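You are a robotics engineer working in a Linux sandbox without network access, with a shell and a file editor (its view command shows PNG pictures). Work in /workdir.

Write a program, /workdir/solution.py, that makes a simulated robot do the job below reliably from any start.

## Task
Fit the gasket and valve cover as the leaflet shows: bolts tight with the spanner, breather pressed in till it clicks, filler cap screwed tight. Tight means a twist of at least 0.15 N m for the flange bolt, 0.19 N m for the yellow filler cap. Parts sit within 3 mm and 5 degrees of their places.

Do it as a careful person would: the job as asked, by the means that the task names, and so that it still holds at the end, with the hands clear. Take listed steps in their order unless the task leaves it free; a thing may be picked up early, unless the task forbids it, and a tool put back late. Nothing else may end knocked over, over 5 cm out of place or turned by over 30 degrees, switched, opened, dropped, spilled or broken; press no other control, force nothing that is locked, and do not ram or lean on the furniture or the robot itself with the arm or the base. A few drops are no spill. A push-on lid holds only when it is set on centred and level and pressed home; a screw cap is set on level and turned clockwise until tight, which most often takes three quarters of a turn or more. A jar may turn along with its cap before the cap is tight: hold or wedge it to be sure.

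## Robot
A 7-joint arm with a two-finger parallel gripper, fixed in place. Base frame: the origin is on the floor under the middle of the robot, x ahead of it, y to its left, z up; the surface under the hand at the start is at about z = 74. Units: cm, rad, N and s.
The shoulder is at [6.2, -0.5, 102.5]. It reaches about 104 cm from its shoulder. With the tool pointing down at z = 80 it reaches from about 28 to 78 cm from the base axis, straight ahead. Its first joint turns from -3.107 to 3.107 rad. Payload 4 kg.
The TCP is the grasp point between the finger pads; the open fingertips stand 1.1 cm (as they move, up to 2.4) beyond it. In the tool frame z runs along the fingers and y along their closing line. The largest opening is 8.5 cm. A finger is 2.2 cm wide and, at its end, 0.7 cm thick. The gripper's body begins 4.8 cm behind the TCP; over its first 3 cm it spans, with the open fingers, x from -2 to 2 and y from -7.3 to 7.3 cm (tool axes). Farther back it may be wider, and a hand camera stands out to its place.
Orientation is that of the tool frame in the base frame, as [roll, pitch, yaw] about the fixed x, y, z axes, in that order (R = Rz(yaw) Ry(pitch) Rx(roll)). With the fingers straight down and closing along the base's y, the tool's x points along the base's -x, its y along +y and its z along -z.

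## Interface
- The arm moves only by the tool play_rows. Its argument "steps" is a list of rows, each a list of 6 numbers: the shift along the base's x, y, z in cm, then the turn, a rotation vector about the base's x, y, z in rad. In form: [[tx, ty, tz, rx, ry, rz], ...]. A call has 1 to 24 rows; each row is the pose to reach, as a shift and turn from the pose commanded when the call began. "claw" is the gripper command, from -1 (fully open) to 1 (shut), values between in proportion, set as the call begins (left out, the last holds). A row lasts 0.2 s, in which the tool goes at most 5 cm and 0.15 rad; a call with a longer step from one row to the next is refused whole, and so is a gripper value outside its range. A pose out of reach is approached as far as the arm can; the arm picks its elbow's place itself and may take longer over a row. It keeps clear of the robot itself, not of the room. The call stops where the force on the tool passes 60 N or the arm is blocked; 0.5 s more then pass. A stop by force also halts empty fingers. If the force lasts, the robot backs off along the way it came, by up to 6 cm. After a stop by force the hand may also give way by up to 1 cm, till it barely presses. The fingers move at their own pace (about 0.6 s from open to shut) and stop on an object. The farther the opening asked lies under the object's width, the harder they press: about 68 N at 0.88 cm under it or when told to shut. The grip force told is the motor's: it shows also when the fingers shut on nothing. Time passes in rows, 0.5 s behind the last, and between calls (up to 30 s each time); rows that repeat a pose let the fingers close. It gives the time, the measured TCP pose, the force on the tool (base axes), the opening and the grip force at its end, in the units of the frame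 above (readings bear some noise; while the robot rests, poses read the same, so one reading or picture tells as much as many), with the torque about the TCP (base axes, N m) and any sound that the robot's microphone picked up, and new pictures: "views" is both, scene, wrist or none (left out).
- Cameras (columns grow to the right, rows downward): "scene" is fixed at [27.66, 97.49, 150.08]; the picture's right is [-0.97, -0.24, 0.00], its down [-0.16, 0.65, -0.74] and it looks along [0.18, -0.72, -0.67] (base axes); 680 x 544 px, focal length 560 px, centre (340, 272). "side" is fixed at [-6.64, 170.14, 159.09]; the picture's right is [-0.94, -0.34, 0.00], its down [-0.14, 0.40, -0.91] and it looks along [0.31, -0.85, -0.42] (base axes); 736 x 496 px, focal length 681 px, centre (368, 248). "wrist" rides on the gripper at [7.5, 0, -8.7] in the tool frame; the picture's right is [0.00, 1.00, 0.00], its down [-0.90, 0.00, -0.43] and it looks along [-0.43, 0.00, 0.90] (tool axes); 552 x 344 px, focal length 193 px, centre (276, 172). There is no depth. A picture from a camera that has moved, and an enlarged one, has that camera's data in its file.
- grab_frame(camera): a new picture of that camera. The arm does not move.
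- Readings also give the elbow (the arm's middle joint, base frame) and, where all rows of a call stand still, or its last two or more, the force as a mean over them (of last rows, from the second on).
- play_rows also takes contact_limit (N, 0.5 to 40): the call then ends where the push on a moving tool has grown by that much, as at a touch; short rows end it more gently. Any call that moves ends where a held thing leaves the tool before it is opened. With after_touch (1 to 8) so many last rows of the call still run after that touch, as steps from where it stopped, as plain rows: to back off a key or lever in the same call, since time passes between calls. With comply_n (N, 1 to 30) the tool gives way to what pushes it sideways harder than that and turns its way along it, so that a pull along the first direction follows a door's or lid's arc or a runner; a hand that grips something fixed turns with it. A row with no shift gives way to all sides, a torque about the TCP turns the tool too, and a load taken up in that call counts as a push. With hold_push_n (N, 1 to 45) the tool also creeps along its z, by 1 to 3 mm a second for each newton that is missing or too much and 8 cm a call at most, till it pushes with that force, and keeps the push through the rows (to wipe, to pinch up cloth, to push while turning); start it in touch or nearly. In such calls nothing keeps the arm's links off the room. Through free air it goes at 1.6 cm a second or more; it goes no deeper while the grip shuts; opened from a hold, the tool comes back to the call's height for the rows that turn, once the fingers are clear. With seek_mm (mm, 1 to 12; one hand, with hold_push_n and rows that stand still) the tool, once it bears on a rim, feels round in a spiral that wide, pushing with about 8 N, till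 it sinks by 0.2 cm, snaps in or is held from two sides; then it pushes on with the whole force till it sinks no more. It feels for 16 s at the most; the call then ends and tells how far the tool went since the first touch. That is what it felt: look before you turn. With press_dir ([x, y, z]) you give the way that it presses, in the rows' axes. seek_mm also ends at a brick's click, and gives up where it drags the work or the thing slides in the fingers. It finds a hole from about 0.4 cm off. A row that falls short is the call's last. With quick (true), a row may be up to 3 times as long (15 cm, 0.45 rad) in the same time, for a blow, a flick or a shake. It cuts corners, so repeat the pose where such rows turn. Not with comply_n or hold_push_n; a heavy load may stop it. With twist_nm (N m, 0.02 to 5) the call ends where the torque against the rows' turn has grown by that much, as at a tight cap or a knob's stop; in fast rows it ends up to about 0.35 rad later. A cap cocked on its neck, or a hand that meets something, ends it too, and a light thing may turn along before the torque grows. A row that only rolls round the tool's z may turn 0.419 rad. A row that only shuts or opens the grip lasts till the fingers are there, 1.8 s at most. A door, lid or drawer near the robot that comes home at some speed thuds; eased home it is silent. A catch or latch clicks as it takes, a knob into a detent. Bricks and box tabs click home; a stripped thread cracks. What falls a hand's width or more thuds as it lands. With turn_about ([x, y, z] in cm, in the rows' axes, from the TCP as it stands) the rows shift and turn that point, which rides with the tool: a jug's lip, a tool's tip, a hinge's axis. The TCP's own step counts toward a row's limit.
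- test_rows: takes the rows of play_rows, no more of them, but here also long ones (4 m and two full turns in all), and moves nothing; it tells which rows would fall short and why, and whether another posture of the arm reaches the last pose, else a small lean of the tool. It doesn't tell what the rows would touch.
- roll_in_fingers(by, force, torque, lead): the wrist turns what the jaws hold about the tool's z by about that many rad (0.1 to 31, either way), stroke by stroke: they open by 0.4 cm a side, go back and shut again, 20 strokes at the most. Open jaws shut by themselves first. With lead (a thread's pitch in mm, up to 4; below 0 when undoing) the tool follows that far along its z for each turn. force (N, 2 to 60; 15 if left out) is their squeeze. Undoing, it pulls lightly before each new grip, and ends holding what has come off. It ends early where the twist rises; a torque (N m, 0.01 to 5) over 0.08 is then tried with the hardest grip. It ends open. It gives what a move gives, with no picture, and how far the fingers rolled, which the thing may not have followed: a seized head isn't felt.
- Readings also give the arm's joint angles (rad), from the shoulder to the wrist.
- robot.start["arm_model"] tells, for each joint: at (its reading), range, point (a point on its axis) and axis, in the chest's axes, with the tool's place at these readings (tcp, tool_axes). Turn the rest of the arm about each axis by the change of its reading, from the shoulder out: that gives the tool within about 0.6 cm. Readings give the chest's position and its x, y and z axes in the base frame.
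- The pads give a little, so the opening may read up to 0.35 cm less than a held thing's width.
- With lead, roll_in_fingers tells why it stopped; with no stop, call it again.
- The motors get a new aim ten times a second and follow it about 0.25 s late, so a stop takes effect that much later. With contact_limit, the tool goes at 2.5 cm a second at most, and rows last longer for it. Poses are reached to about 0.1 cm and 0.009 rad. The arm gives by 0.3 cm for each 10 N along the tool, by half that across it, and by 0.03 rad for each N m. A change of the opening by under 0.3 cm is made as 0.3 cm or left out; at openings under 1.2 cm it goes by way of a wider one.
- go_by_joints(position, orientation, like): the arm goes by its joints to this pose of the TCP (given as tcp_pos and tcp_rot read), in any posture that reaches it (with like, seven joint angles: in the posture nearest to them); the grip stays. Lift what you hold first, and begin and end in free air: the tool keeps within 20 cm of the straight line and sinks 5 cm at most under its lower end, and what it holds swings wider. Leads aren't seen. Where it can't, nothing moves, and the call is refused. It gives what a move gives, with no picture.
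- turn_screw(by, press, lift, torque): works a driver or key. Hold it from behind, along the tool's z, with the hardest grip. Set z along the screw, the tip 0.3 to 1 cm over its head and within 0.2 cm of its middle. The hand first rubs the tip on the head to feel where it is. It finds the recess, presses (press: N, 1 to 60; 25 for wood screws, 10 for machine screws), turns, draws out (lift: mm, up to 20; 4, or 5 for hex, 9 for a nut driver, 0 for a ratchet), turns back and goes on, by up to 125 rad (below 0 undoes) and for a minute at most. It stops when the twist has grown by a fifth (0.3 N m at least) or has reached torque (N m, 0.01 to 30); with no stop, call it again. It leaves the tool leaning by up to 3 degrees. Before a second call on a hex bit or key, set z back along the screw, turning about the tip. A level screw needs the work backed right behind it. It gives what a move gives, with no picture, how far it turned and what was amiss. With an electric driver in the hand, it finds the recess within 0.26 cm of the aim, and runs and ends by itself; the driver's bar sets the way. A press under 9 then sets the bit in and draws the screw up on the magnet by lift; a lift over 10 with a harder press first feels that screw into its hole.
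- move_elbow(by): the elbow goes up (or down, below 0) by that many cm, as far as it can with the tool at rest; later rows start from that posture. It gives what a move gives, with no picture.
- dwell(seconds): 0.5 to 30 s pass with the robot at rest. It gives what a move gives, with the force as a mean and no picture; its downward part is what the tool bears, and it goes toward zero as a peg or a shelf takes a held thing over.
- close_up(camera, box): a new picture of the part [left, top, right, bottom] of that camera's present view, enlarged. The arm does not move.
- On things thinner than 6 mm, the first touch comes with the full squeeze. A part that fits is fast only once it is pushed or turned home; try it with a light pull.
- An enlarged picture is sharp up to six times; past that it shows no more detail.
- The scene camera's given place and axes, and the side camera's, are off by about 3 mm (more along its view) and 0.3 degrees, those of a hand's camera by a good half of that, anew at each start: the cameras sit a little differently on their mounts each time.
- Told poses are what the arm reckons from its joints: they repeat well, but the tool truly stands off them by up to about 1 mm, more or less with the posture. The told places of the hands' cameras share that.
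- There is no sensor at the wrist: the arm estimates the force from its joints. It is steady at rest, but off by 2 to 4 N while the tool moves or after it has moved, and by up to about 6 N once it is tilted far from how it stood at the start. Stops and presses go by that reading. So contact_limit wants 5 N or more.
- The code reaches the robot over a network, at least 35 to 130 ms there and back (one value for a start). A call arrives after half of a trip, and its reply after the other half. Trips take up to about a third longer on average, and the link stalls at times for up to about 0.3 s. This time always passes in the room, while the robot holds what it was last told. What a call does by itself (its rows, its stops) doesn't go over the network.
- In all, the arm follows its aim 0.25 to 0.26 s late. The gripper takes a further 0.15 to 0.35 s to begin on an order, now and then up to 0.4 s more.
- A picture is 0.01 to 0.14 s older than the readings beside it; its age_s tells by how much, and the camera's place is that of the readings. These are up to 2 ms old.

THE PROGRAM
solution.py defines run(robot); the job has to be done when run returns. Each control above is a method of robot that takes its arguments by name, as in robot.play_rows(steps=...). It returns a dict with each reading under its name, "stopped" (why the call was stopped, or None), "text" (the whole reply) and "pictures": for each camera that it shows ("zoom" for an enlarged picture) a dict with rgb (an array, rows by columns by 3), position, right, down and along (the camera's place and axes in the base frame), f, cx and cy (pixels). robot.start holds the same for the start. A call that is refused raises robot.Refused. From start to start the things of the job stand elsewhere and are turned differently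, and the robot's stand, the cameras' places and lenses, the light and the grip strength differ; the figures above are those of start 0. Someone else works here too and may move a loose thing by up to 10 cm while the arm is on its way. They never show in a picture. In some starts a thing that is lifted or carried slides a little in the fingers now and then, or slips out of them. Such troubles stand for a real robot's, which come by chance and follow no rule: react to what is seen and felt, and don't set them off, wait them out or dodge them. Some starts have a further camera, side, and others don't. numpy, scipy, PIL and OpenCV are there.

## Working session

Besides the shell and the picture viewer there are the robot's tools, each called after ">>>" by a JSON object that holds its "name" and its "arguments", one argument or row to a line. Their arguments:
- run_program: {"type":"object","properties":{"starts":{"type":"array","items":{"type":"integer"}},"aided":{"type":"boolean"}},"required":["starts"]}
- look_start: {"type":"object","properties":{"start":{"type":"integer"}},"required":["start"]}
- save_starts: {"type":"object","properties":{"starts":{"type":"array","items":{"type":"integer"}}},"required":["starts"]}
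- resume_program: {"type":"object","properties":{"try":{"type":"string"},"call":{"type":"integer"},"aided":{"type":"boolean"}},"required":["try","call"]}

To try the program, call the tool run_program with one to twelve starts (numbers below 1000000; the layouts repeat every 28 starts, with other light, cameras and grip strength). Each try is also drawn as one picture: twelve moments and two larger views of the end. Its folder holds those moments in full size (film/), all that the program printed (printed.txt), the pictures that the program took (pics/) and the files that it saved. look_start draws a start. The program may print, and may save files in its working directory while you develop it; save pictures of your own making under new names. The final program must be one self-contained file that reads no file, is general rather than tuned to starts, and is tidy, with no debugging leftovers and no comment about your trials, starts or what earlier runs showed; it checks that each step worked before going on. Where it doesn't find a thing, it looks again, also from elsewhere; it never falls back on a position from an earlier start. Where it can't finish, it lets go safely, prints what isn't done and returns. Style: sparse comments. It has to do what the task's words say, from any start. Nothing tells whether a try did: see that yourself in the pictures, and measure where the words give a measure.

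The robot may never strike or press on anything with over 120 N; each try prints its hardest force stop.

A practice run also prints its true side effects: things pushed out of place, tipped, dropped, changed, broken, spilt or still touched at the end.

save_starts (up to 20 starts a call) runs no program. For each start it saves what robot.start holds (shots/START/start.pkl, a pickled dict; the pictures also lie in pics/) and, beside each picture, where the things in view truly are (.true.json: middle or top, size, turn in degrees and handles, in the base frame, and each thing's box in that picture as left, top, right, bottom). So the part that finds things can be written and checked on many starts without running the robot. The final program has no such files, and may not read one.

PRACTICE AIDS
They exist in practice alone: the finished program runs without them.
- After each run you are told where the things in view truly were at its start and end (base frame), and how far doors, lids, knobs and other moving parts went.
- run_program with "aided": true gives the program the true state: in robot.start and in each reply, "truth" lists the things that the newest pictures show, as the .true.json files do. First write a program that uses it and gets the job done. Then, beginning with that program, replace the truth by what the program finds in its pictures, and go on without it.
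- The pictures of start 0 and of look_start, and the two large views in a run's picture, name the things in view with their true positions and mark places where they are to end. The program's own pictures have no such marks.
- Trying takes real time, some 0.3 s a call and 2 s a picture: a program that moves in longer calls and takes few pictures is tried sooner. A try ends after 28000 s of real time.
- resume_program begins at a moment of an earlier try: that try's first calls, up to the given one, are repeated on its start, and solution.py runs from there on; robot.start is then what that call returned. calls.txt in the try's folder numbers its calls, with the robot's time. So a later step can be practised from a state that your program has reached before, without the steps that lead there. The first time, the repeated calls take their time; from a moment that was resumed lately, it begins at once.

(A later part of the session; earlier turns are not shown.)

```bash
cd /workdir && sed -n 2237,2258p solution.py; sed -n 1020,1070p solution.py; sed -n 1370,1400p solution.py
```

```text
    def take_spanner(self, k):
        def onward(hold, obstacles):
            swings = [self.swing_of(n, hold.held, obstacles) for n in range(k, bolt.count)]
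            return swings[0] and np.mean([swing[0] if swing else 25 for swing in swings])

        if self.spanner_way is None:
            self.spanner_way = sum((pose.R[:, 0] for pose in self.bench.loose[spanner]), ORIGIN)
        self.hand.take(spanner, onward)

    def return_spanner(self):
        bench, hand = self.bench, self.hand
        places = list(hand.free_places(spanner, None, None))
        if hand.part:
            hand.put_down([place for place in places if place.R[:, 0] @ self.spanner_way >= 0])
        for _ in range(3):
            thing = hand.locate(spanner, *bench.loose[spanner])
            if min(spanner.apart(thing, place) for place in places) < 2:
                return
            if not hand.move_aside(spanner, thing):
                hand.free(spanner, thing)
        raise Trouble("the spanner is not back on its rest")

class Part:
    """A loose thing: its shape, what makes it stand out, how well it must fit, and the ways it usually lies."""

    def __init__(self, name, shape, cue, sure, rests, count=1):
        self.name, self.shape, self.cue, self.sure, self.rests, self.count = name, shape, cue, sure, rests, count
        _, self.breadth, self.size = np.sort(np.ptp(shape.points, axis=0))
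        self.large = self.size > 20
        self.round = shape in (BOLT, BREATHER, STICK)
        self.freedom = np.add(FLAT_FREEDOM, (0, 0, 0, 0.4 * (shape is BOLT), 0, 0))
        self.askew = self.freedom + (0, 0, 0.3, 0.08 * (shape not in (SPANNER, BREATHER)), 0.08, 0)
        self.skin, self.normals = skin(shape.pieces, 240 if self.large else 120)
        self.specks = np.column_stack([self.skin, np.zeros(len(self.skin))])

    def twins(self, pose):
        """The poses in which it would show much the same outline."""
        turns = np.arange(12) * np.pi / 6 if self.shape is CAP else (0, np.pi)
        sides = (Pose(), OVER) if self.shape in (CAP, SPANNER, COVER) else (Pose(),)
        middle = Pose(0.25 * Z if self.shape is COVER else self.shape.middle * (X + Z))
        return [pose * middle * side * Pose(R=rot(Z * a)) * middle.inv() for side in sides for a in turns]

    def plain(self, pose):
        """The pose without a roll that makes no difference or cannot be seen."""
        if self.shape is GASKET:
            return pose if pose.R[2, 2] > 0 else pose * Pose(GASKET_THICK * Z) * OVER
        if not self.round and self.shape is not SPANNER:
            return pose
        x = pose.R[:, 0]
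        y = unit(np.cross(Z, x) + 1e-6 * pose.R[:, 1]) * (1 if self.round else np.sign(pose.R[2, 2]))
        return Pose(pose.p, np.column_stack([x, y, np.cross(x, y)]))

    def apart(self, a, b):
        """How far the thing's ends lie apart between two poses."""
        points = self.shape.points * (X if self.round else 1)
        return np.linalg.norm(a(points) - b(points), axis=1).max()

    def boxes(self, pose):
        return [(pose, piece.min(0), piece.max(0)) for piece in self.shape.pieces + self.shape.rims[-1:]]


gasket = Part("gasket", GASKET, cork_cue, 0.55, [Pose(Z * (TABLE + z)) for z in (1.4, HEAD_HEIGHT, 0)])
cover = Part("cover", COVER, metal_cue, 0.5, [Pose(Z * TABLE)])
bolt = Part("bolt", BOLT, yellow_cue, 0.7, [Pose(Z * (TABLE + 0.66), rot(Y * 0.09))], len(BOLT_HOLES))
spanner = Part("spanner", SPANNER, grey_cue, 0.55,
               [Pose(Z * (TABLE + z)) * side for z in (2.03, 0.48) for side in (Pose(), OVER)])
breather = Part("breather", BREATHER, black_cue, 0.6, [Pose(Z * (TABLE + 0.93))])
cap = Part("filler cap", CAP, yellow_cue, 0.75, [Pose(Z * TABLE)])
stick = Part("spanner", STICK, None, 0.48, [Pose(Z * (TABLE + 0.6), rot(X * 0.55))])
PARTS = (gasket, cover, bolt, spanner, breather, cap)


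def upturned(part, pose):
        return views

    def search(self, part, place):
        """Looks round a place for a part that may lie any way up and on top of anything."""
        above = np.r_[place[:2], TABLE + 40]
        target = above - Z * (min(self.obstacles().hit(above, -Z[None])[0][0], 40) - 1)
        views, rejected = self.overviews(target, 24 if part.large else 19, 42), []
        while views and len(rejected) < 3:
            score, guess = match(views, part, self.obstacles(extra=rejected))
            if score < (0.04 if part in (bolt, cover) else 0.1):
                break
            pose = self.measure(part, guess)
            if pose:
                return pose
            rejected.append((guess, part.shape.points.min(0), part.shape.points.max(0)))
        if views and part is spanner:
            self.search_askew(views)
        return None

    def search_askew(self, views):
        score, guess = match(views, stick, self.obstacles())
        if score > 0.4:
            score, guess = match(views + self.overviews(guess.p, 17, 30, guess.R[:, 0]), stick, self.obstacles())
        if score > stick.sure:
            self.loose[stick] = [guess]
            raise Askew("the spanner does not lie flat")

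    def locate(self, part, guess=None):
        """Where a loose part lies now. If it is not at guess, it is looked for nearby and then all over."""
        if guess:
            self.loose[part].remove(guess)
```

```bash
cd /workdir && sed -n 1640,2010p solution.py
```

```text
    return cost


def laid(part, places, held, width):
    """The places, tipped as far as the hand's lean demands and raised till part and fingers are clear."""
    result = []
    for place in places:
        floor, fingers = place(part.shape.points)[:, 2].min(), (place * held.inv()).R[:, 2]
        excess = np.arccos(np.clip(-fingers[2], -1, 1)) - 0.87
        if excess > (1.5 if part.size < 10 else 1.1 if part is gasket else 0.4 * part.round):
            continue
        place = place.turned(unit(np.cross(Z, fingers)) * excess) if excess > 0 else place
        tips = carried(place * held.inv(), np.vstack([hand_spheres(round(w, 1)) for w in opened(width)]))
        rise = max(floor - place(part.shape.points)[:, 2].min(), TABLE + 0.06 - (tips[:, 2] - tips[:, 3]).min())
        result.append(place.shifted(rise * Z))
    return result


def slides(part, thing, shift, obstacles, margin=0.0):
    """Whether a part can slide along the bench by shift without running into anything."""
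    gaps = [obstacles.gaps(carried(thing.shifted(t * shift), part.specks), first=1).min() for t in np.linspace(0, 1, 16)]
    return min(gaps) > min(gaps[0], margin) - 0.15


class Hand:
    def __init__(self, arm, bench):
        self.arm, self.bench = arm, bench
        self.part = self.width = self.held = self.gripped = self.planned = self.likeness = self.origin = None
        self.blocked, self.misses = [], 0

    @property
    def thing(self):
        return self.arm.pose * self.held

    def holds(self, part, thing):
        """The part's holds, but for those that have just failed."""
        marks = 5 * np.eye(3)
        return [hold for hold in HOLDS[part]
                if all(np.abs(thing(hold.tool(marks)) - tool(marks)).max() > 0.7 for tool in self.blocked)]

    def locate(self, part, guess=None):
        """Where a loose part lies. It is shifted first if it lies so that it cannot be made out or gripped."""
        bench = self.bench
        try:
            thing = bench.locate(part, guess)
        except Askew:
            thing = bench.loose[stick][0]
            bench.lost[part] = (self.move_aside(stick, thing) or self.free(stick, thing)).p
            raise
        return thing if self.misses < 3 else bench.locate(part, self.free(part, thing))

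    def take(self, part, onward):
        """Picks up a part in a hold that onward accepts, first moving it to a better place if need be."""
        bench, onward = self.bench, remembered(onward)

        def direct(thing, obstacles, count=None):
            holds = (h for h in self.holds(part, thing) if h.direct and not (count and onward(h, obstacles) is None))
            return choose_hold(islice(holds, count), thing, obstacles, onward)

        def effort(thing):
            obstacles = bench.obstacles(thing)
            choice = direct(thing, obstacles)
            return choice[0] if choice else 51 - within_grasp(HOLDS[part], thing, obstacles)

        thing = None if part in bench.lost else min(bench.loose[part], key=effort, default=None)
        for _ in range(5):
            thing = self.locate(part, thing)
            choice = direct(thing, bench.obstacles(thing))
            if choice:
                return self.grasp(part, thing, *choice[1:])
            suits = partial(direct, count=12)
            if upturned(part, thing):
                suits = partial(within_grasp, [h for h in HOLDS[part] if not h.direct and h.tool.R[2, 2] < -0.65])
            thing = self.move_aside(part, thing, suits) or self.free(part, thing)
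        raise Trouble("the %s cannot be taken as it is needed" % part.name)

    def free_places(self, part, thing, obstacles):
        """Places to lay a part that now lies as thing, nearest first. An upturned cover is righted by way of its edge."""
        top, middle = self.bench.top, part.shape.middle
        rests = [Pose(R=rot(Y * s * np.pi / 2)) for s in (-1, 1)] if upturned(part, thing) else part.rests[:1]
        rests = [rest.shifted(-rest(middle) * (X + Y)) for rest in rests]
        if part in HOMES:
            for home in HOMES[part]:
                yield from part.twins(top * home * rests[0].shifted(-TABLE * Z))
            return
        rests = [rest.shifted(Z * (TABLE - rest(part.shape.points)[:, 2].min())) for rest in rests]
        footprint = cloud(rests[0](part.shape.points) * (X + Y) + Z * (TABLE + 0.4), 1.0, 0.3, 1.2 if part.large else 3.5)
        spots = [top([x, y, -TABLE]) for x in range(-16, 9, 3) for y in range(-50, 51, 3)]
        spots.sort(key=lambda p: np.linalg.norm((p - thing.p)[:2]) + 2 * abs(stretch(p) - 54))
        for p in spots:
            if obstacles.gaps(np.r_[p + Z * (TABLE + 7.1), 7.0][None]) > 0:
                for yaw in np.arange(12) * np.pi / 6:
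                    if obstacles.gaps(carried(flat(p, yaw), footprint)).min() > 0:
                        yield from (flat(p, yaw) * rest for rest in rests)

    def move_aside(self, part, thing, suits=lambda *_: True):
        """Lays a part down in a free place that suits; returns where, or None if it cannot be reached."""
        obstacles = self.bench.obstacles(thing)
        places = list(islice((p for p in self.free_places(part, thing, obstacles) if suits(p, obstacles)), 24))
        onward = remembered(lambda hold, _: towards(laid(part, places, hold.held, hold.width))(hold, obstacles))
        choose = partial(choose_hold, self.holds(part, thing), thing, obstacles, onward)
        choice = choose() or choose(clearance=-0.12)
        if not choice:
            return None
        self.grasp(part, thing, *choice[1:])
        return self.put_down(places)

    def free(self, part, thing):
        """Draws a part that cannot be gripped into the open, or moves a neighbour away; returns where it then lies."""
        bench, spheres = self.bench, carried(thing, part.specks)
        near = [(other, pose) for other in PARTS for pose in bench.loose[other]
                if pose is not thing and Boxes(other.boxes(pose)).gaps(spheres).min() < 3]
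        drags = list(self.drags(part, thing))
        enough = (drag for drag in sorted(drags, key=lambda drag: round(abs(np.linalg.norm(drag[0]) - 7)))
                  if within_grasp(HOLDS[part], thing.shifted(drag[0]), bench.obstacles(thing)))
        for drag in islice(enough, 1):
            return self.drag(part, thing, *drag)
        if any(self.move_aside(other, bench.locate(other, pose)) for other, pose in near):
            return thing
        if not drags:
            raise Trouble("the %s cannot be reached" % part.name)
        return self.drag(part, thing, *drags[0])

    def drags(self, part, thing):
        """The ways to draw a part towards open bench, best first, as (shift, tool pose, posture above it)."""
        obstacles, middle = self.bench.obstacles(thing), thing(part.shape.middle)
        outwards = unit(next(self.free_places(part, thing, obstacles)).p - middle)

        def merit(shift):
            room = obstacles.gaps(carried(thing.shifted(shift), part.specks), first=1)
            return np.minimum(room, 6).mean() + 0.3 * shift @ outwards - max(stretch(middle + shift) - 64, 0)

        def clear(shift):
            edge = [self.bench.top.inv()(p)[0] for p in (middle, middle + shift)]
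            return edge[1] > min(edge[0], -21) and slides(part, thing, shift, obstacles)

        spots = thing(part.skin[part.normals @ thing.R[2] > 0.8])
        spots = spots[np.linalg.norm(spots - middle, axis=1).argsort()][::len(spots) // 4 + 1]
        starts = [pose for pose in touches(spots) if ease(pose, obstacles, (0,), clearance=-0.3)]
        starts = starts[:15] + starts[15::len(starts) // 25 + 1]
        shifts = (d * heading(k * np.pi / 12) for d in (2.5, 5, 10, 15) if d < part.size + 2 for k in range(24))
        for shift in sorted(filter(clear, shifts), key=merit, reverse=True):
            for pose in (start.shifted(-0.5 * unit(shift) * part.round) for start in starts):
                if all(ease(pose.shifted(t * shift), obstacles, (0,), clearance=-0.5) for t in (1, 0.67, 0.33, 0)):
                    yield shift, pose, ease(pose, obstacles, (0,), clearance=-0.5)[1]
                    break

    def drag(self, part, thing, shift, pose, q):
        """Slides a part along under the shut fingertips; returns where to."""
        arm, loose = self.arm, self.bench.loose[part]
        arm.grip(0)
        self.bench.go(pose.shifted(HOVER * way_out(pose)), q)
        arm.line(pose.shifted(0.7 * Z), contact_limit=10)
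        arm.shift(-1.7 * Z, step=0.15, contact_limit=6)
        arm.shift(shift, step=0.22, hold_push_n=8, press_dir=[0, 0, -1], contact_limit=25)
        arm.shift(HOVER * way_out(pose), contact_limit=25)
        arm.grip(3)
        loose.remove(thing)
        loose.append(thing.shifted(shift))
        self.misses = 0
        return loose[-1]

    def confirm(self, part, thing):
        """A last look at a part from just above it; returns its pose as seen from there."""
        fit = Fit(self.bench.pictures(part, thing), part.shape.moved(Pose(R=thing.R)), Pose(thing.p), FLAT_FREEDOM, 0.4)
        now = fit.pose * Pose(R=thing.R)
        if fit.quality < 0.3 or part.apart(now, thing) > (0.8 if part.large else 0.45):
            raise Trouble("the %s is no longer where it was" % part.name)
        return Pose(now.p, thing.R) if part.round and abs(thing.R[2, 0]) > 0.8 else now

    def grasp(self, part, thing, hold, q):
        arm, bench, up = self.arm, self.bench, HOVER * way_out(thing * hold.tool)
        self.blocked.append(thing * hold.tool)
        arm.grip(hold.gape)
        bench.go((thing * hold.tool).shifted(up), q)
        now = thing if part is stick or upturned(part, thing) else self.confirm(part, thing)
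        goal = now * hold.tool
        arm.settle(goal, contact_limit=10)
        if np.linalg.norm(arm.pose.p - goal.p) < 0.25:
            spare = arm.pose(Z * fingertip(hold.width))[2] - TABLE
            if part in (gasket, spanner) and spare < 0.25:
                arm.shift(-(spare + 0.05) * Z)
            arm.grip(hold.width - 0.35 if part is gasket else 0)
        if abs(arm.opening - hold.width) > (0.5 if part is stick else 0.3):
            self.misses += 1
            arm.grip(hold.gape)
            arm.shift(up)
            raise Trouble("the %s was not gripped" % part.name)
        bench.loose[part].remove(thing)
        self.part, self.width, self.origin, arm.dropped = part, arm.opening, now, False
        self.blocked, self.misses = [], 0
        self.held = self.gripped = hold.held.shifted(arm.pose.inv()(goal.p) * (X + Z))
        self.planned = hold.held
        self.likeness = None if part.large or part is stick else Likeness(self.picture(), part.shape.placed(self.thing))
        if part is cover and stretch(goal.p) > LIFTING_REACH:
            goal = self.draw_in()
        caught = arm.lift(goal.shifted(up), step=0.8, contact_limit=25)
        self.check()
        if caught:
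            arm.line(goal, contact_limit=25)
            self.release(hold.gape, up)
            self.blocked.append(goal)
            raise Trouble("the %s does not come free" % part.name)

    def draw_in(self):
        """Slides the gripped part nearer, to where the shoulder can lift it; returns the tool's pose there."""
        arm, obstacles = self.arm, self.bench.obstacles()
        shifts = [d * heading(bearing(SHOULDER - arm.aim.p) + a) for d in range(2, 15, 2) for a in np.arange(-5, 6) * 0.2]
        for shift in sorted(shifts, key=lambda s: max(stretch(arm.aim.p + s), LIFTING_REACH - 3) + 0.1 * np.linalg.norm(s)):
            way = between(arm.aim, arm.aim.shifted(shift), 4)
            if (slides(self.part, self.thing, shift, obstacles, 1.0) and follow(arm.q, way) is not None
                    and all(ease(pose, obstacles, (self.width,)) for pose in way)):
                arm.shift(shift + 0.1 * Z, step=0.5, contact_limit=20)
                break
        return arm.aim

    def check(self):
        arm, part = self.arm, self.part
        if arm.dropped or arm.opening < 0.15:
            self.part, self.bench.lost[part] = None, self.thing(part.shape.middle)
            raise Trouble("the %s slipped out of the fingers" % part.name)
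        if abs(arm.opening - self.width) > 0.35:
            self.width = arm.opening
            raise Trouble("the %s has shifted in the fingers" % part.name)

    def picture(self):
        return self.arm.snap((self.arm.pose * self.gripped)(self.part.shape.points), margin=1.2)

    def follow(self, held):
        """Takes note of where the part now sits in the hand; plans are made anew only after a real slide."""
        self.held = held * Pose(R=rot(X * rotvec(held.R.T @ self.held.R) * self.part.round))
        change = self.planned * self.held.inv()
        if np.linalg.norm(change.p) > 0.4 or np.linalg.norm(rotvec(change.R)) > 0.06:
            self.planned = self.held

    def sight(self, views, pitches=(0,)):
        """Fits the held part, which can slide and pitch between the pads; returns whether it was seen well."""
        pads = Pose(Z * (fingertip(self.arm.opening) - 0.5))
        shape, freedom, reach, needed = self.part.shape, (0.6, 0.04, 0.4, 0.02, 0.2, 0.02), 0.6, 0.4
        if self.part is spanner:
            shape, freedom, reach, needed = Shape(JAWS, any_edge), (0.4, 0.03, 0.04, 0.01, 0.1, 0.01), 0.3, 0.7
            pads.R = self.held.R
        if self.part is bolt:
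            pads, freedom, reach, needed = Pose(self.held.p, self.arm.mount.R), (0.03, 0.1, 0, 0.1, 0.1, 0.1), 0.4, 0.5
        fit = max((Fit(views, shape.moved(pads.inv() * self.held), self.arm.pose * pads * Pose(R=rot(Y * pitch)),
                       freedom, reach) for pitch in pitches), key=lambda f: f.quality)
        if fit.quality > needed:
            self.follow(self.arm.pose.inv() * fit.pose * pads.inv() * self.held)
        return fit.quality > needed

    def sight_jaws(self):
        return self.sight([self.arm.snap(self.thing.p, margin=2.2)])

    def watch(self):
        """Follows any slide of the part in the fingers; returns whether its place there is known."""
        self.check()
        if self.part.large:
            return (self.sight(self.bench.pictures(self.part, self.thing))
                    or self.sight([self.arm.snap(self.thing.p, margin=999)], np.arange(-15, 16) * 0.06))
        if self.likeness and not (self.part is spanner and self.sight_jaws()):
            view = self.picture()
            self.held = self.likeness.slide(view) * self.gripped
            if not (self.part is bolt and self.sight([view])):
                self.follow(self.held)
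        return True

    def carry(self, goals, room=1.4, rise=HOVER):
        """Brings the part over the goal that is easiest to reach, and returns that goal."""
        for _ in range(4):
            planned = self.planned
            goal = self.hover(goals, room, rise)
            if not self.watch():
                break
            if self.planned is planned:
                return goal
        raise Trouble("the %s has turned in the fingers" % self.part.name)

    def hover(self, goals, room=1.4, rise=HOVER):
        way = easiest(goals, self.planned, self.bench.obstacles(), opened(self.width, room), rise=rise, clearance=-0.05)
        if not way:
            raise Trouble("the %s cannot be brought to its place" % self.part.name)
        _, goal, q = way
        tool, load = goal * self.planned.inv(), carried(self.held, cloud(self.part.shape.points, 3.0, 0.1))
        self.leave_edge(goal, load)
        try:
            self.bench.go(tool.shifted(rise * way_out(tool)), q, load)
        finally:
            self.check()
        return goal

    def leave_edge(self, goal, load):
        """Takes a small part well in from the bench's edge while it is still low."""
        arm, top, obstacles = self.arm, self.bench.top, self.bench.obstacles()
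        if self.part.size > 10 or np.linalg.norm((goal.p - self.thing.p)[:2]) < 3:
            return
        spheres, poses, q = np.vstack([hand_spheres(round(self.width, 1)), load]), [], arm.q
        for d in np.arange(1.0, WELL_IN - top.inv()(self.thing.p)[0]):
            pose = arm.aim.shifted(d * top.R[:, 0])
            q = follow(q, [pose], 0.15)
            if q is None or obstacles.to_arm(q, spheres) < 1.2:
                break
            poses.append(pose)
        if len(poses) > 2:
            arm.line(poses[-1], step=1.5)
            self.check()

    def steer(self, goal, point=ORIGIN):
        """Brings the part to goal, most exactly at its point."""
        stop = self.arm.settle(goal * self.held.inv(), self.held(point), contact_limit=10)
        self.check()
        return stop

    def lower(self, goal, force, beyond=0.4):
        """Lowers the part until it bears on something; returns how far above goal that is."""
        for _ in range(2):
            before = self.thing.p[2] - goal.p[2]
            self.arm.shift(-(before + beyond) * Z, step=0.15, contact_limit=force)
            self.check()
            left = self.thing.p[2] - goal.p[2]
            if left < 0.3:
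                break
        return left

    def release(self, width, away=HOVER * Z):
        """Lets go and draws back; returns where the part was left."""
        part, thing, self.part = self.part, self.part.plain(self.thing), None
        self.bench.loose[part].append(thing)
        self.arm.grip(min(width, FULLY_OPEN))
        self.arm.shift(away, step=0.8, contact_limit=25)
        return thing

    def put_down(self, places):
        for _ in range(3):
            planned = self.planned
            goal = self.hover(laid(self.part, places, planned, self.width))
            self.watch()
            if self.planned is planned:
                break
        self.steer(goal.shifted(0.7 * Z))
        self.lower(goal, 8, beyond=0.15)
        return self.release(self.width + 1.4)

    def let_go(self):
        """Gets clear after a mishap, laying down whatever is still held."""
        arm = self.arm
        if self.part is None and arm.reply["finger_force"] > 5:
            arm.grip(min(arm.opening + 1.2, FULLY_OPEN))
        arm.shift(3 * Z, contact_limit=25)
        for _ in range(2):
            if self.part:
                with suppress(Trouble):
                    self.watch()
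                    self.put_down(list(islice(self.free_places(self.part, self.origin, self.bench.obstacles()), 60)))
        if self.part:
            arm.shift((TABLE - self.thing.p[2]) * Z, step=0.4, contact_limit=25 if self.part is cover else 8)
            self.release(self.width + 1.4)


# ---------------------------------------------------------------- the job

BOLT_TWIST, CAP_TWIST = 0.5, 0.6
BOLT_TIP = np.array([4.3, 0, 0])
THREAD, PITCH, CAP_PITCH = 0.55, 0.1, 0.4
HEX_TOP, HEX_ACROSS = 0.83, 0.98
JAW_HEIGHT, JAW_THICK = 0.88, 0.48
STANDOFF, ENGAGED = 2.0, 0.25
NOTCH = np.radians(5)
HEAD_EDGES = [(5.5 * s * X + y * Y, s * X) for s, ys in ((-1, (-6, 0, 6)), (1, (-9, 0, 9))) for y in ys]
HEAD_EDGES += [(13 * s * Y, s * Y) for s in (-1, 1)]
```

```bash
cd /workdir && awk '{print substr($0,1,110)}' runs/051_start162/calls.txt | sed -n 770,860p; ls runs/051_start162/pics | grep png | tail -60 | tr '\n' ' '
```

```text
770 2128.6 s play_rows
771 2128.6 s close_up
772 2129.6 s play_rows
773 2130.6 s play_rows
774 2132.7 s play_rows
775 2133.8 s play_rows
776 2135.0 s play_rows
777 2136.1 s play_rows
778 2137.3 s play_rows
779 2138.4 s play_rows
780 2139.6 s play_rows
781 2141.3 s play_rows
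782 2142.3 s play_rows
783 2143.5 s play_rows
784 2149.0 s go_by_joints
785 2152.2 s go_by_joints
786 2153.8 s play_rows
787 2155.8 s play_rows
788 2157.7 s go_by_joints
789 2157.7 s close_up
790 2161.6 s go_by_joints
791 2161.6 s close_up
792 2163.8 s go_by_joints
793 2166.1 s go_by_joints
794 2166.1 s close_up
795 2172.0 s go_by_joints
796 2172.1 s close_up
797 2175.1 s go_by_joints
798 2175.2 s close_up
799 2177.2 s play_rows
800 2179.8 s go_by_joints
801 2182.6 s go_by_joints
802 2182.6 s close_up
803 2185.0 s play_rows
804 2186.7 s play_rows
805 2186.8 s close_up
806 2189.2 s play_rows
807 2191.6 s go_by_joints
808 2193.8 s go_by_joints
809 2197.1 s go_by_joints
810 2198.3 s play_rows
811 2198.3 s close_up
812 2200.4 s play_rows
813 2202.4 s play_rows
814 2203.9 s play_rows
815 2206.3 s play_rows
816 2213.9 s go_by_joints
817 2213.9 s close_up
818 2217.3 s go_by_joints
819 2220.4 s go_by_joints
820 2220.4 s close_up
821 2224.4 s go_by_joints
822 2227.5 s go_by_joints
823 2227.5 s close_up
824 2231.5 s go_by_joints
825 2231.6 s close_up
826 2233.2 s play_rows
827 2236.4 s go_by_joints
828 2237.5 s play_rows
829 2237.6 s close_up
830 2240.0 s play_rows
831 2240.9 s play_rows
832 2241.8 s play_rows
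833 2243.4 s play_rows
834 2243.4 s close_up
835 2245.9 s play_rows
836 2247.7 s play_rows
837 2249.0 s play_rows
838 2252.2 s go_by_joints
839 2255.5 s go_by_joints
840 2257.1 s play_rows
841 2257.1 s close_up
842 2258.7 s play_rows
843 2261.2 s play_rows
844 2262.7 s play_rows
845 2263.8 s play_rows
846 2265.0 s play_rows
847 2266.1 s play_rows
848 2267.4 s play_rows
849 2268.5 s play_rows
850 2269.7 s play_rows
851 2270.8 s play_rows
852 2271.9 s play_rows
853 2273.1 s play_rows
854 2274.2 s play_rows
855 2275.4 s play_rows
856 2276.5 s play_rows
857 2277.7 s play_rows
858 2278.6 s play_rows
859 2281.0 s play_rows
860 2282.1 s play_rows
517_zoom.png 520_zoom.png 522_zoom.png 525_zoom.png 531_zoom.png 534_zoom.png 544_zoom.png 550_zoom.png 553_zoom.png 559_zoom.png 562_zoom.png 568_zoom.png 676_zoom.png 679_zoom.png 682_zoom.png 685_zoom.png 691_zoom.png 693_zoom.png 695_zoom.png 712_zoom.png 714_zoom.png 731_zoom.png 733_zoom.png 735_zoom.png 747_zoom.png 749_zoom.png 761_zoom.png 763_zoom.png 777_zoom.png 781_zoom.png 783_zoom.png 785_zoom.png 799_zoom.png 801_zoom.png 813_zoom.png 815_zoom.png 817_zoom.png 819_zoom.png 831_zoom.png 833_zoom.png 851_zoom.png 853_zoom.png 857_zoom.png 859_zoom.png 861_zoom.png 865_zoom.png 868_zoom.png 874_zoom.png 880_zoom.png 883_zoom.png 886_zoom.png 888_zoom.png 892_zoom.png 897_zoom.png 904_zoom.png 929_zoom.png 931_zoom.png 936_zoom.png 939_zoom.png 944_zoom.png 
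```

```bash
cd /workdir && sed -n 2010,2236p solution.py
```

```text
def jaws_of(pose, up):
    """The frame of a spanner's jaws, whichever side of it is up: x out of their mouth, z towards up."""
    return pose * flat(ORIGIN, JAW_ANGLE) * (Pose() if pose.R[:, 2] @ up > 0 else OVER)


def jaws_at(centre, slope, yaw, off):
    """The jaws drawn off a bolt's centre, the shaft rising by slope."""
    return flat(centre - off * heading(yaw), yaw).turned(np.cross(Z, heading(yaw)) * slope, centre)


def stroke_start(first, corner):
    """The earliest yaw of a swing at which the jaws fit a head that has a corner at that bearing."""
    return first + 0.05 - (first + 0.05 - corner) % (np.pi / 3)


class Job:
    def __init__(self, robot):
        self.arm = Arm(robot)
        self.bench = Bench(self.arm)
        self.hand = Hand(self.arm, self.bench)
        self.spanner_way, self.corners, self.jaw_height, self.cap_turns = None, {}, JAW_HEIGHT, 0.0

    @property
    def mouths(self):
        return self.bench.fitted[cover][0](np.column_stack([BOLT_HOLES, np.full(len(BOLT_HOLES), BOSS_HEIGHT)]))

    def fix(self, part, thing, seat):
        self.bench.loose[part].remove(thing)
        self.bench.fitted[part].append(seat)

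    def unfix(self, part, why):
        self.bench.lost[part] = self.bench.fitted[part].pop().p
        return Trouble("the %s %s" % (part.name, why))

    def seat(self, part):
        return self.bench.head.shifted(GASKET_THICK * Z * (part is cover))

    def seated(self, part):
        """Looks whether the gasket or the cover lies on its seat, and takes note."""
        bench, seat = self.bench, self.seat(part)
        bench.loose[part], bench.fitted[part] = [seat], []
        bench.lost.pop(part, None)
        views = bench.ear_views(seat.shifted(BOSS_HEIGHT * Z * (part is cover)))
        guesses = [seat] + [seat * Pose(0.7 * heading(k * np.pi / 2) + 0.3 * Z) for k in range(4)]
        best = max((Fit(views, part.shape, guess, (0.5, 0.5, 0.3, 0.05, 0.05, 0.03), 0.5, finest=0.15) for guess in guesses),
                   key=lambda fit: fit.quality - 0.05 * part.apart(fit.pose, seat))
        free = best.pose
        level = Fit(views, part.shape, flat(free.p, free.yaw).at_height(seat.p[2]), FLAT_FREEDOM, 0.2, finest=0.15)
        there = level.quality * coloured(views, part, level.pose) > 0.48 and level.quality > best.quality - 0.15
        if there and part.apart(level.pose, seat) < 0.25 and part.apart(free, level.pose) < 0.9:
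            self.fix(part, seat, level.pose)
        return bool(bench.fitted[part])

    def fell_home(self, part):
        return np.linalg.norm((self.bench.lost.get(part, ORIGIN) - self.bench.head.p)[:2]) < 3 and self.seated(part)

    def nudge_gasket(self, thing):
        """Eases the gasket up and in where it overhangs the head most; returns whether that could be reached."""
        arm, seat = self.arm, self.seat(gasket)
        point, normal = max(HEAD_EDGES, key=lambda site: (seat.inv()(thing(site[0])) - site[0]) @ site[1]
                            - 0.025 * abs(np.cross(*site)[2]))
        rim, out = thing(point + GASKET_THICK * Z), seat.R @ normal
        over = (rim - seat(point)) @ out
        starts = [down(rim + 1.1 * out + (fingertip(0) - 1.1) * Z, bearing(out) + turn).turned(out * aside, rim)
                  for turn, aside in product((0, np.pi), (0, 0.25, -0.25))]
        way = None
        for lean in (0.5, 0.25, 0, -0.3):
            way = way or easiest([start.turned(np.cross(Z, out) * lean, rim).shifted(1.5 * out) for start in starts],
                                 Pose(), self.bench.obstacles(), (0,))
        if way:
            arm.grip(0)
            self.bench.go(way[1].shifted(HOVER * way_out(way[1])), way[2])
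            arm.line(way[1], contact_limit=10)
            way_in = np.linspace(-1.5, over + 0.2, 23)
            arm.play([way[1].shifted(np.clip(3 * d, 0, 0.9) * Z - (d + 1.5) * out) for d in way_in], contact_limit=12)
            arm.shift(out)
            arm.shift(HOVER * way_out(way[1]))
        return bool(way)

    def nudged_home(self):
        """Works a gasket that lies almost on its seat into place; returns whether it then is there."""
        bench, seat = self.bench, self.seat(gasket)
        for _ in range(5):
            if any(gasket.apart(pose, seat) > 4.5 for pose in bench.loose[gasket]):
                break
            thing = bench.locate(gasket, *bench.loose[gasket])
            if gasket.apart(thing, seat) > 4.5 or not self.nudge_gasket(thing):
                break
            if self.seated(gasket):
                return True
        return False

    def lay_gasket(self):
        hand, seat = self.hand, self.seat(gasket)
        if self.fell_home(gasket) or self.nudged_home():
            return
        hand.take(gasket, towards([seat.shifted(2.5 * Z)], rise=2.5))
        hand.carry([seat.shifted(2.5 * Z)], rise=2.5)
        goal = seat * Pose(0.7 * Z, rot(np.cross(seat.inv()(self.arm.pose.p) * X, Z) * 0.013))
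        hand.steer(goal.shifted(Z))
        hand.lower(goal, 6)
        hand.release(2.0)
        if not self.seated(gasket):
            raise Trouble("the gasket does not lie on its seat")

    def lay_cover(self):
        hand, seat = self.hand, self.seat(cover)
        if self.fell_home(cover):
            return
        hand.take(cover, towards([seat]))
        hand.carry([seat])
        hand.steer(seat.shifted(Z))
        hand.lower(seat, 10)
        hand.release(hand.width + 2.2)
        if not self.seated(cover):
            raise Trouble("the cover does not lie on its seat")

    def stand_over(self, point, yaws, widths, skip, rise):
        """Brings the open fingers over point, as upright as the arm can; returns the pose with their tips on it."""
        arm, obstacles = self.arm, self.bench.obstacles(skip)
        back = np.cross(heading(bearing(point - SHOULDER)), Z)
        for lean in np.arange(0, 0.3, 0.02):
            poses = [down(point + Z * fingertip(widths[0]), yaw).turned(back * lean, point) for yaw in yaws]
            way = easiest(poses, Pose(), obstacles, widths, rise=rise)
            if way:
                arm.grip(widths[1])
                self.bench.go(way[1].shifted(rise * Z), way[2])
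                return way[1]
        raise Trouble("the hand cannot get over a part")

    def feel_in(self):
        self.arm.play([self.arm.aim] * 3, hold_push_n=8, seek_mm=5, press_dir=[0, 0, -1])
        self.hand.check()

    def withdraw(self, width):
        """Lets go of an upright part and backs off it."""
        self.arm.grip(width)
        return self.hand.release(width, Z - 3 * self.arm.pose.R[:, 2])

    def insert_bolt(self, k):
        arm, bench, hand, mouth = self.arm, self.bench, self.hand, self.mouths[k]
        goals, standing = upright_at(mouth + 1.3 * Z), Pose(mouth + THREAD * Z, UPRIGHT)
        if np.linalg.norm((bench.lost.get(bolt, ORIGIN) - mouth)[:2]) < 3 and bench.look(mouth, 20):
            if Fit([arm.snap(mouth, margin=2.5)], BOLT_HEAD, standing, (0.4, 0.3, 0.3, 0.4, 0, 0), 0.4).quality > 0.5:
                del bench.lost[bolt]
                return bench.fitted[bolt].append(standing)
        hand.take(bolt, towards(goals))
        goal = hand.carry(goals)
        for aside in [ORIGIN] + [0.22 * heading(a) for a in np.arange(6) * np.pi / 3]:
            hand.steer(goal.shifted(3.3 * Z + aside), BOLT_TIP)
            if hand.lower(goal, 6, beyond=0.6) < 0.5:
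                return self.fix(bolt, self.withdraw(hand.width + 1.4), standing)
            arm.shift((goal.p[2] + 3.5 - hand.thing.p[2]) * Z)
            hand.watch()
        raise Trouble("the bolt did not go into its hole")

    def run_down(self, k):
        """Turns a bolt in with a light grip, only as far as it runs freely."""
        arm, bolts, mouth = self.arm, self.bench.fitted[bolt], self.mouths[k]
        bolts[k] = Pose(mouth, UPRIGHT).at_height(bolts[k].p[2])
        pose = self.stand_over(bolts[k].p + 0.3 * Z, [bearing(mouth - SHOULDER) + 0.52], (HEX_ACROSS, 2.2), bolts[k], 2.0)
        upright, stops = pose.R[2, 2] < -0.9999, 0
        if arm.settle(pose, contact_limit=10):
            raise Trouble("the fingers did not get round the bolt's head")
        if arm.grip(HEX_ACROSS - 0.4) < HEX_ACROSS - 0.2:
            raise self.unfix(bolt, "does not stand in its hole")
        arm.grip(2.2)
        for _ in range(16 if upright else 60):
            twist = dict(torque=0.06, by=10.4 if upright else 1.05) if stops < 2 else dict(by=1.05)
            stop = arm.call("roll_in_fingers", force=7, lead=10 * PITCH, **twist)
            rolled = arm.reply["fingers rolled"]
            sunk = min(rolled / (2 * np.pi) * PITCH, bolts[k].p[2] - mouth[2])
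            bolts[k], pose = bolts[k].shifted(-sunk * Z), pose.shifted(-sunk * Z)
            stops = stops + 1 if stop and rolled < 0.7 else int(bool(stop))
            if arm.opening < HEX_ACROSS / 2:  # the fingers have ridden up off the head
                stops = 0
                arm.shift(Z)
                arm.grip(2.2)
            if stops >= 2:
                arm.shift(2 * Z, contact_limit=25)
                if self.bolt_down(k):
                    bolts[k] = Pose(mouth, UPRIGHT)
                    return
            arm.settle(down(pose.p, arm.pose.yaw) if upright else pose, turn=0.14, contact_limit=25)
        raise Trouble("the bolt does not run down")

    def bolt_down(self, k):
        """Whether a bolt's flange is on its boss, by the turns it has made or else by its looks."""
        guess, boss = self.bench.fitted[bolt][k], self.mouths[k][2]
        if guess.p[2] < boss + 0.1:
            return True
        fit = Fit([self.arm.snap(guess.p, margin=2)], BOLT_HEAD, guess, (0.5, 0.06, 0.06, 0.4, 0, 0), 0.5)
        return fit.pose.p[2] - boss < 0.4 * (guess.p[2] - boss)

    def fit_bolt(self, k):
        if len(self.bench.fitted[bolt]) == k:
            self.insert_bolt(k)
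            if k == 0:
                self.seated(cover)
        if not self.bench.fitted[cover]:
            self.lay_cover()
        self.run_down(k)

    def swing_of(self, k, held, obstacles):
        """The best stretch through which the spanner can turn a bolt, as (cost, slope, first yaw, last yaw); or None."""
        centre, tool = self.mouths[k] + JAW_HEIGHT * Z, jaws_of(held, -Z).inv()
        shaft = carried((tool * held).shifted(-0.23 * Z), balls(np.arange(-15.5, -1.9, 0.5), [-0.4, 0.4], [0], 0.38))
        swings = []
        for slope in (0.06, 0.13, 0.22):
            ways = []
            for yaw in np.arange(0, 2 * np.pi - 0.01, NOTCH):
                way = True
                for jaws in (jaws_at(centre, slope, yaw, off) for off in (0, STANDOFF)):
                    way = (way and obstacles.gaps(carried(jaws, shaft)).min() > 0
                           and ease(jaws * tool, obstacles, (1.0,), 2.0, 0.25))
                ways.append(way)
            for i, notches in product(range(len(ways)), (14, 13, 11, 9, 7, 5)):
                swing, first, end = (ways * 2)[i:i + notches + 1], (i + notches) * NOTCH, i * NOTCH
                if (all(swing) and np.abs(np.diff([way[1] for way in swing], axis=0)).max() < 1.2
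                        and stroke_start(first, self.corners.get(k, first)) > end + 1.5 * NOTCH):
                    cost = max(way[0] for way in swing) + 5 * slope + 14 - notches + 8 * (notches < 13)
                    swings.append((cost, slope, first, end))
            if swings and min(swings)[0] < 6:
                break
        return min(swings, default=None)
```

```bash
cd /workdir && sed -n 2258,2515p solution.py
```

```text
    def wielding(self, jaws):
        """The tool pose that puts the spanner's jaws there."""
        return jaws * jaws_of(self.hand.held, -Z).inv()

    def twist(self, centre):
        return self.arm.torque[2] + np.cross(self.arm.pose.p - centre, self.arm.force)[2] / 100

    def bring_spanner(self, k):
        """Brings the spanner's jaws before a bolt; returns their slope and the yaws between which they can swing."""
        hand = self.hand
        for _ in range(5):
            planned = hand.planned
            swing = hand.part and self.swing_of(k, planned, self.bench.obstacles())
            if not swing or spanner.apart(planned, hand.gripped) > 2.5:
                if hand.part:
                    hand.let_go()
                self.take_spanner(k)
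                continue
            _, slope, first, end = swing
            jaws = jaws_at(self.mouths[k] + self.jaw_height * Z, slope, (first + end) / 2, STANDOFF)
            goal = hand.hover([self.wielding(jaws) * hand.held], 0.0, 2.0)
            hand.watch()
            if hand.planned is planned and not hand.steer(goal):
                return slope, first, end
        raise Trouble("the spanner cannot be brought to a bolt")

    def sight_bolt(self, k):
        """Sees the jaws and the bolt's head in one picture; returns the head's middle and the bearing of a corner."""
        hand, mouth = self.hand, self.mouths[k]
        for _ in range(2):
            hand.check()
            view = self.arm.snap([hand.thing.p, mouth + JAW_HEIGHT * Z], margin=1.4)
            head = Fit([view], BOLT_HEAD, Pose(mouth, UPRIGHT), (0, 0.3, 0.3, 0.3, 0, 0), 0.35)
            if (hand.sight([view]) or hand.sight_jaws()) and head.quality > 0.4:
                return head.pose.p + self.jaw_height * Z, hexagon(view, head.pose.p + HEX_TOP * Z, HEX_ACROSS)
            hand.watch()
        raise Trouble("the spanner's jaws are not seen before the bolt")

    def feel_height(self, k, jaws, yaw):
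        """Rests the jaws' tips on the bolt's boss, since pictures tell their height only roughly."""
        arm, hand, boss = self.arm, self.hand, self.mouths[k][2]
        tips, over = np.array([0.8, 0, -JAW_THICK]), jaws(yaw, 1.45)
        resting = self.wielding(over.shifted((boss - over(tips)[2]) * Z)) * hand.held
        arm.shift(0.7 * Z)
        hand.steer(resting.shifted(0.9 * Z))
        hand.lower(resting, 6, beyond=0.5)
        touched = arm.pose
        arm.shift(0.5 * Z)
        arm.line(self.wielding(jaws(yaw, STANDOFF).shifted(0.2 * Z)))
        self.sight_bolt(k)
        self.jaw_height = JAW_HEIGHT - 0.05 + np.clip(jaws_of(touched * hand.held, Z)(tips)[2] - boss, -0.3, 0.5)

    def engage(self, jaws, yaw):
        """Slides the jaws onto the head, swaying them from side to side where they butt on it."""
        arm, home = self.arm, self.wielding(jaws(yaw, ENGAGED))
        self.hand.steer(self.wielding(jaws(yaw, 1.6)) * self.hand.held)
        for sway in (0, 0.2, -0.3, 0.4):
            if sway:
                pressed, aside = arm.pose.shifted(0.25 * heading(yaw)), sway * np.cross(Z, heading(yaw))
                arm.play([pressed.shifted(aside * np.sin(a)) for a in np.linspace(0, 2 * np.pi, 22)], contact_limit=20)
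            arm.line(home, step=0.2, contact_limit=10)
            self.hand.check()
            if np.linalg.norm(arm.pose.p - home.p) < 0.3:
                return True
        return False

    def stroke(self, jaws, yaw, end):
        """Turns the bolt until it is tight or the swing ends, and draws off; returns the yaw, and whether it is tight."""
        twists = [0.0] * 3
        for yaw in np.linspace(yaw, end, int((yaw - end) / NOTCH) + 2)[1:]:
            self.arm.play([self.wielding(jaws(yaw, ENGAGED))] * 3, twist_nm=0.8)
            twists.append(self.twist(jaws(yaw, 0).p))
            tight = max(np.mean(twists[-3:]), twists[-1] / (1.2 if yaw == end else 2)) >= BOLT_TWIST
            if tight:
                break
        return self.disengage(jaws, yaw + 0.02 + 0.08 * np.clip(twists[-1], 0, 1)), tight

    def disengage(self, jaws, yaw):
        """Draws the jaws off the head, easing them to either side where they bind; returns their yaw."""
        for eased in yaw + np.array([0, 0.04, -0.03, 0.08, 0.02, -0.06]):
            self.arm.play([self.wielding(jaws(eased, ENGAGED))] * 3)
            if not self.arm.line(self.wielding(jaws(eased, STANDOFF)), step=0.4, contact_limit=12):
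                return eased
            self.hand.check()
        raise Trouble("the spanner binds on the bolt")

    def tighten(self, k):
        """Takes strokes until two in a row, each with the spanner set on anew, meet the full twist."""
        arm, hand = self.arm, self.hand
        planned, firm = False, 0
        for n in range(16):
            if planned is not hand.planned:
                slope, first, end = self.bring_spanner(k)
                planned, yaw = hand.planned, (first + end) / 2
            centre, self.corners[k] = self.sight_bolt(k)
            start = stroke_start(first, self.corners[k])
            if start < end + 1.5 * NOTCH:
                planned = False
                arm.shift(2 * Z)
                continue
            back = np.r_[np.linspace(yaw, start, 14), start]
            if arm.play([self.wielding(jaws_at(centre, slope, a, STANDOFF)) for a in back]):
                hand.check()
                raise Trouble("the spanner was stopped beside the bolt")
            centre, corner = self.sight_bolt(k)
            yaw = start + np.clip(wrap(corner - start, np.pi / 3) / 2, -0.05, 0.05)
            jaws = partial(jaws_at, centre, slope)
            engaged = self.engage(jaws, yaw)
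            if engaged:
                yaw, tight = self.stroke(jaws, yaw, end)
                firm = firm + 1 if tight else 0
            else:
                arm.line(self.wielding(jaws(yaw, STANDOFF)), step=0.4)
            if firm == 2:
                arm.shift(2 * Z)
                return
            if not engaged or not firm and n % 4 == 3:
                self.feel_height(k, jaws, yaw)
        raise Trouble("the bolt did not come tight")

    def press(self):
        """Pushes down in small steps until the breather clicks or the push is as hard as it may be."""
        arm, start = self.arm, self.arm.force[2]
        for _ in range(20):
            if "snap" in arm.heard or arm.force[2] - start > 46 or arm.play([arm.aim.shifted(-0.15 * Z)] * 3):
                break
        arm.shift(Z * 0.012 * max(arm.force[2] - start, 0), step=0.2)

    def insert_breather(self):
        arm, hand = self.arm, self.hand
        goals = upright_at(self.bench.fitted[cover][0](GROMMET))
        hand.take(breather, towards(goals))
        goal = hand.carry(goals, rise=3.0)
        hand.steer(goal.shifted(1.6 * Z), 1.2 * X)
        arm.heard = ""
        if hand.lower(goal, 6) > 1.1:
            self.feel_in()
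        if hand.thing.p[2] - goal.p[2] > 1.15 or np.linalg.norm((hand.thing.p - goal.p)[:2]) > 0.7:
            raise Trouble("the breather did not go into its grommet")
        self.press()
        self.fix(breather, self.withdraw(hand.width + 1.4), goal)

    def fit_breather(self):
        """Presses the breather in from the grip, and from above where it has not clicked by then."""
        arm, fitted = self.arm, self.bench.fitted[breather]
        if not fitted:
            self.insert_breather()
        if "snap" not in arm.heard:
            tip = fitted[0](-3.4 * X)
            pose = self.stand_over(tip, bearing(tip - SHOULDER) + np.array([0, 1.5, -1.5]), (0, 0), fitted[0], 2.0)
            arm.line(pose.shifted(-0.4 * Z), step=0.15, contact_limit=8)
            if arm.pose.p[2] > pose.p[2] - 0.3:
                self.press()
            height = arm.pose.p[2] - pose.p[2]
            arm.shift(2 * Z)
            if "snap" not in arm.heard and not -0.25 < height < 0.12:
                raise self.unfix(breather, "did not click in")

    def cap_at(self, yaw, turns=0.0):
        return flat(self.bench.fitted[cover][0](FILLER - (0.2 + CAP_PITCH * np.clip(turns, 0, 1.5)) * Z), yaw)

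    def cap_sits(self):
        """Looks whether a cap that was left or lost at its neck sits level on it, and takes note."""
        bench, neck = self.bench, self.cap_at(0).p
        places = [pose.p for pose in bench.loose[cap]] + [bench.lost.get(cap, ORIGIN)]
        if min(np.linalg.norm((place - neck)[:2]) for place in places) < 3:
            thing = bench.locate(cap, *bench.loose[cap])
            if np.linalg.norm((thing.p - neck)[:2]) < 0.5 and thing.p[2] < neck[2] + 0.4 and thing.R[2, 2] > np.cos(0.2):
                self.fix(cap, thing, self.cap_at(thing.yaw, self.cap_turns))
        return bool(bench.fitted[cap])

    def set_cap(self):
        hand = self.hand
        goals = [self.cap_at(yaw) for yaw in np.arange(12) * np.pi / 6]
        hand.take(cap, towards(goals, rise=2.0))
        goal = hand.carry(goals, rise=2.0)
        hand.steer(goal.shifted(0.7 * Z))
        hand.lower(goal, 6)
        self.fix(cap, hand.release(hand.width + 1.4, 2.8 * Z), goal)
        self.cap_turns = 0.0

    def wind_cap(self, sense):
        """Turns the cap by its rib through one stroke, clockwise for a sense of 1; returns whether it came tight."""
        arm, fitted, twist = self.arm, self.bench.fitted[cap], 0.0
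        arm.roll_to(1.07 * sense + wrap(arm.roll - 1.07 * sense, np.pi))
        if abs(arm.grip(0) - 1.2) > 0.3:
            raise self.unfix(cap, "is not on its neck")
        start = arm.roll
        if arm.roll_to(-sense * np.pi / 2, **(dict(hold_push_n=6, twist_nm=0.5) if sense > 0 else {})):
            for _ in range(8):
                arm.play([arm.aim.turned(-0.02 * Z)] * 3)
                twist = arm.torque[2]
                if twist >= CAP_TWIST:
                    break
            arm.play([arm.pose] * 2)
        self.cap_turns += (start - arm.roll) / (2 * np.pi)
        fitted[0] = flat(arm.pose.p, arm.pose.yaw).at_height(self.cap_at(0, self.cap_turns).p[2])
        arm.grip(5.6)
        arm.shift(Z)
        arm.aim = arm.aim.at_height(arm.pose.p[2])
        arm.settle(down(fitted[0].p + (2.35 + fingertip(1.2)) * Z, arm.aim.yaw))
        return twist >= CAP_TWIST

    def fit_cap(self):
        arm, fitted = self.arm, self.bench.fitted[cap]
        if not self.cap_sits():
            self.set_cap()
        first = bearing(fitted[0].p - SHOULDER) + 1.07
        yaw = first + wrap(fitted[0].yaw - first, np.pi)
        if arm.settle(self.stand_over(fitted[0].p + 2.35 * Z, [yaw], (1.2, 5.6), fitted[0], 1.8), contact_limit=10):
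            raise self.unfix(cap, "does not sit level")
        if not any(self.wind_cap(1) for _ in range(7)):
            raise self.unfix(cap, "does not come tight")
        if self.cap_turns < 0.5:
            for _ in range(3):
                self.wind_cap(-1)
            raise self.unfix(cap, "went on askew")
        arm.shift(2.2 * Z)

    def stand_clear(self):
        self.bench.look(self.bench.top([-10, 0, 0]), 42, self.bench.head.yaw)

    def steps(self):
        bolts = range(bolt.count)
        return ([("find the cylinder head", self.bench.find_head), ("find the parts", self.bench.survey),
                 ("lay the gasket", self.lay_gasket), ("lay the cover", self.lay_cover)]
                + [("put in bolt %d" % (k + 1), partial(self.fit_bolt, k)) for k in bolts]
                + [("tighten bolt %d" % (k + 1), partial(self.tighten, k)) for k in bolts]
                + [("put the spanner back", self.return_spanner), ("press the breather in", self.fit_breather),
                   ("screw the filler cap on", self.fit_cap)])

    def attempt(self, name, step, tries=8):
        """Does a step, getting clear and beginning it anew after each mishap; returns whether it was done."""
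        while tries > 0:
            for action in (step, self.hand.let_go):
                try:
                    action()
                except Exception as trouble:
                    print("%s: %s" % (name, trouble))
                    tries -= 4 if isinstance(trouble, Missing) else 1
                else:
                    if action is step:
                        return True
        return False


def run(robot):
    job = Job(robot)
    steps = job.steps()
    undone, halted = [], False
    for name, step in steps:
        if halted or not job.attempt(name, step):
            undone.append(name)
            halted = halted or "spanner" not in name or job.hand.part is not None
    if job.bench.leaflet and job.hand.part is None:
        job.attempt("stand clear", job.stand_clear)
    print("Not done: " + ", ".join(undone) if undone else "Done.")
```

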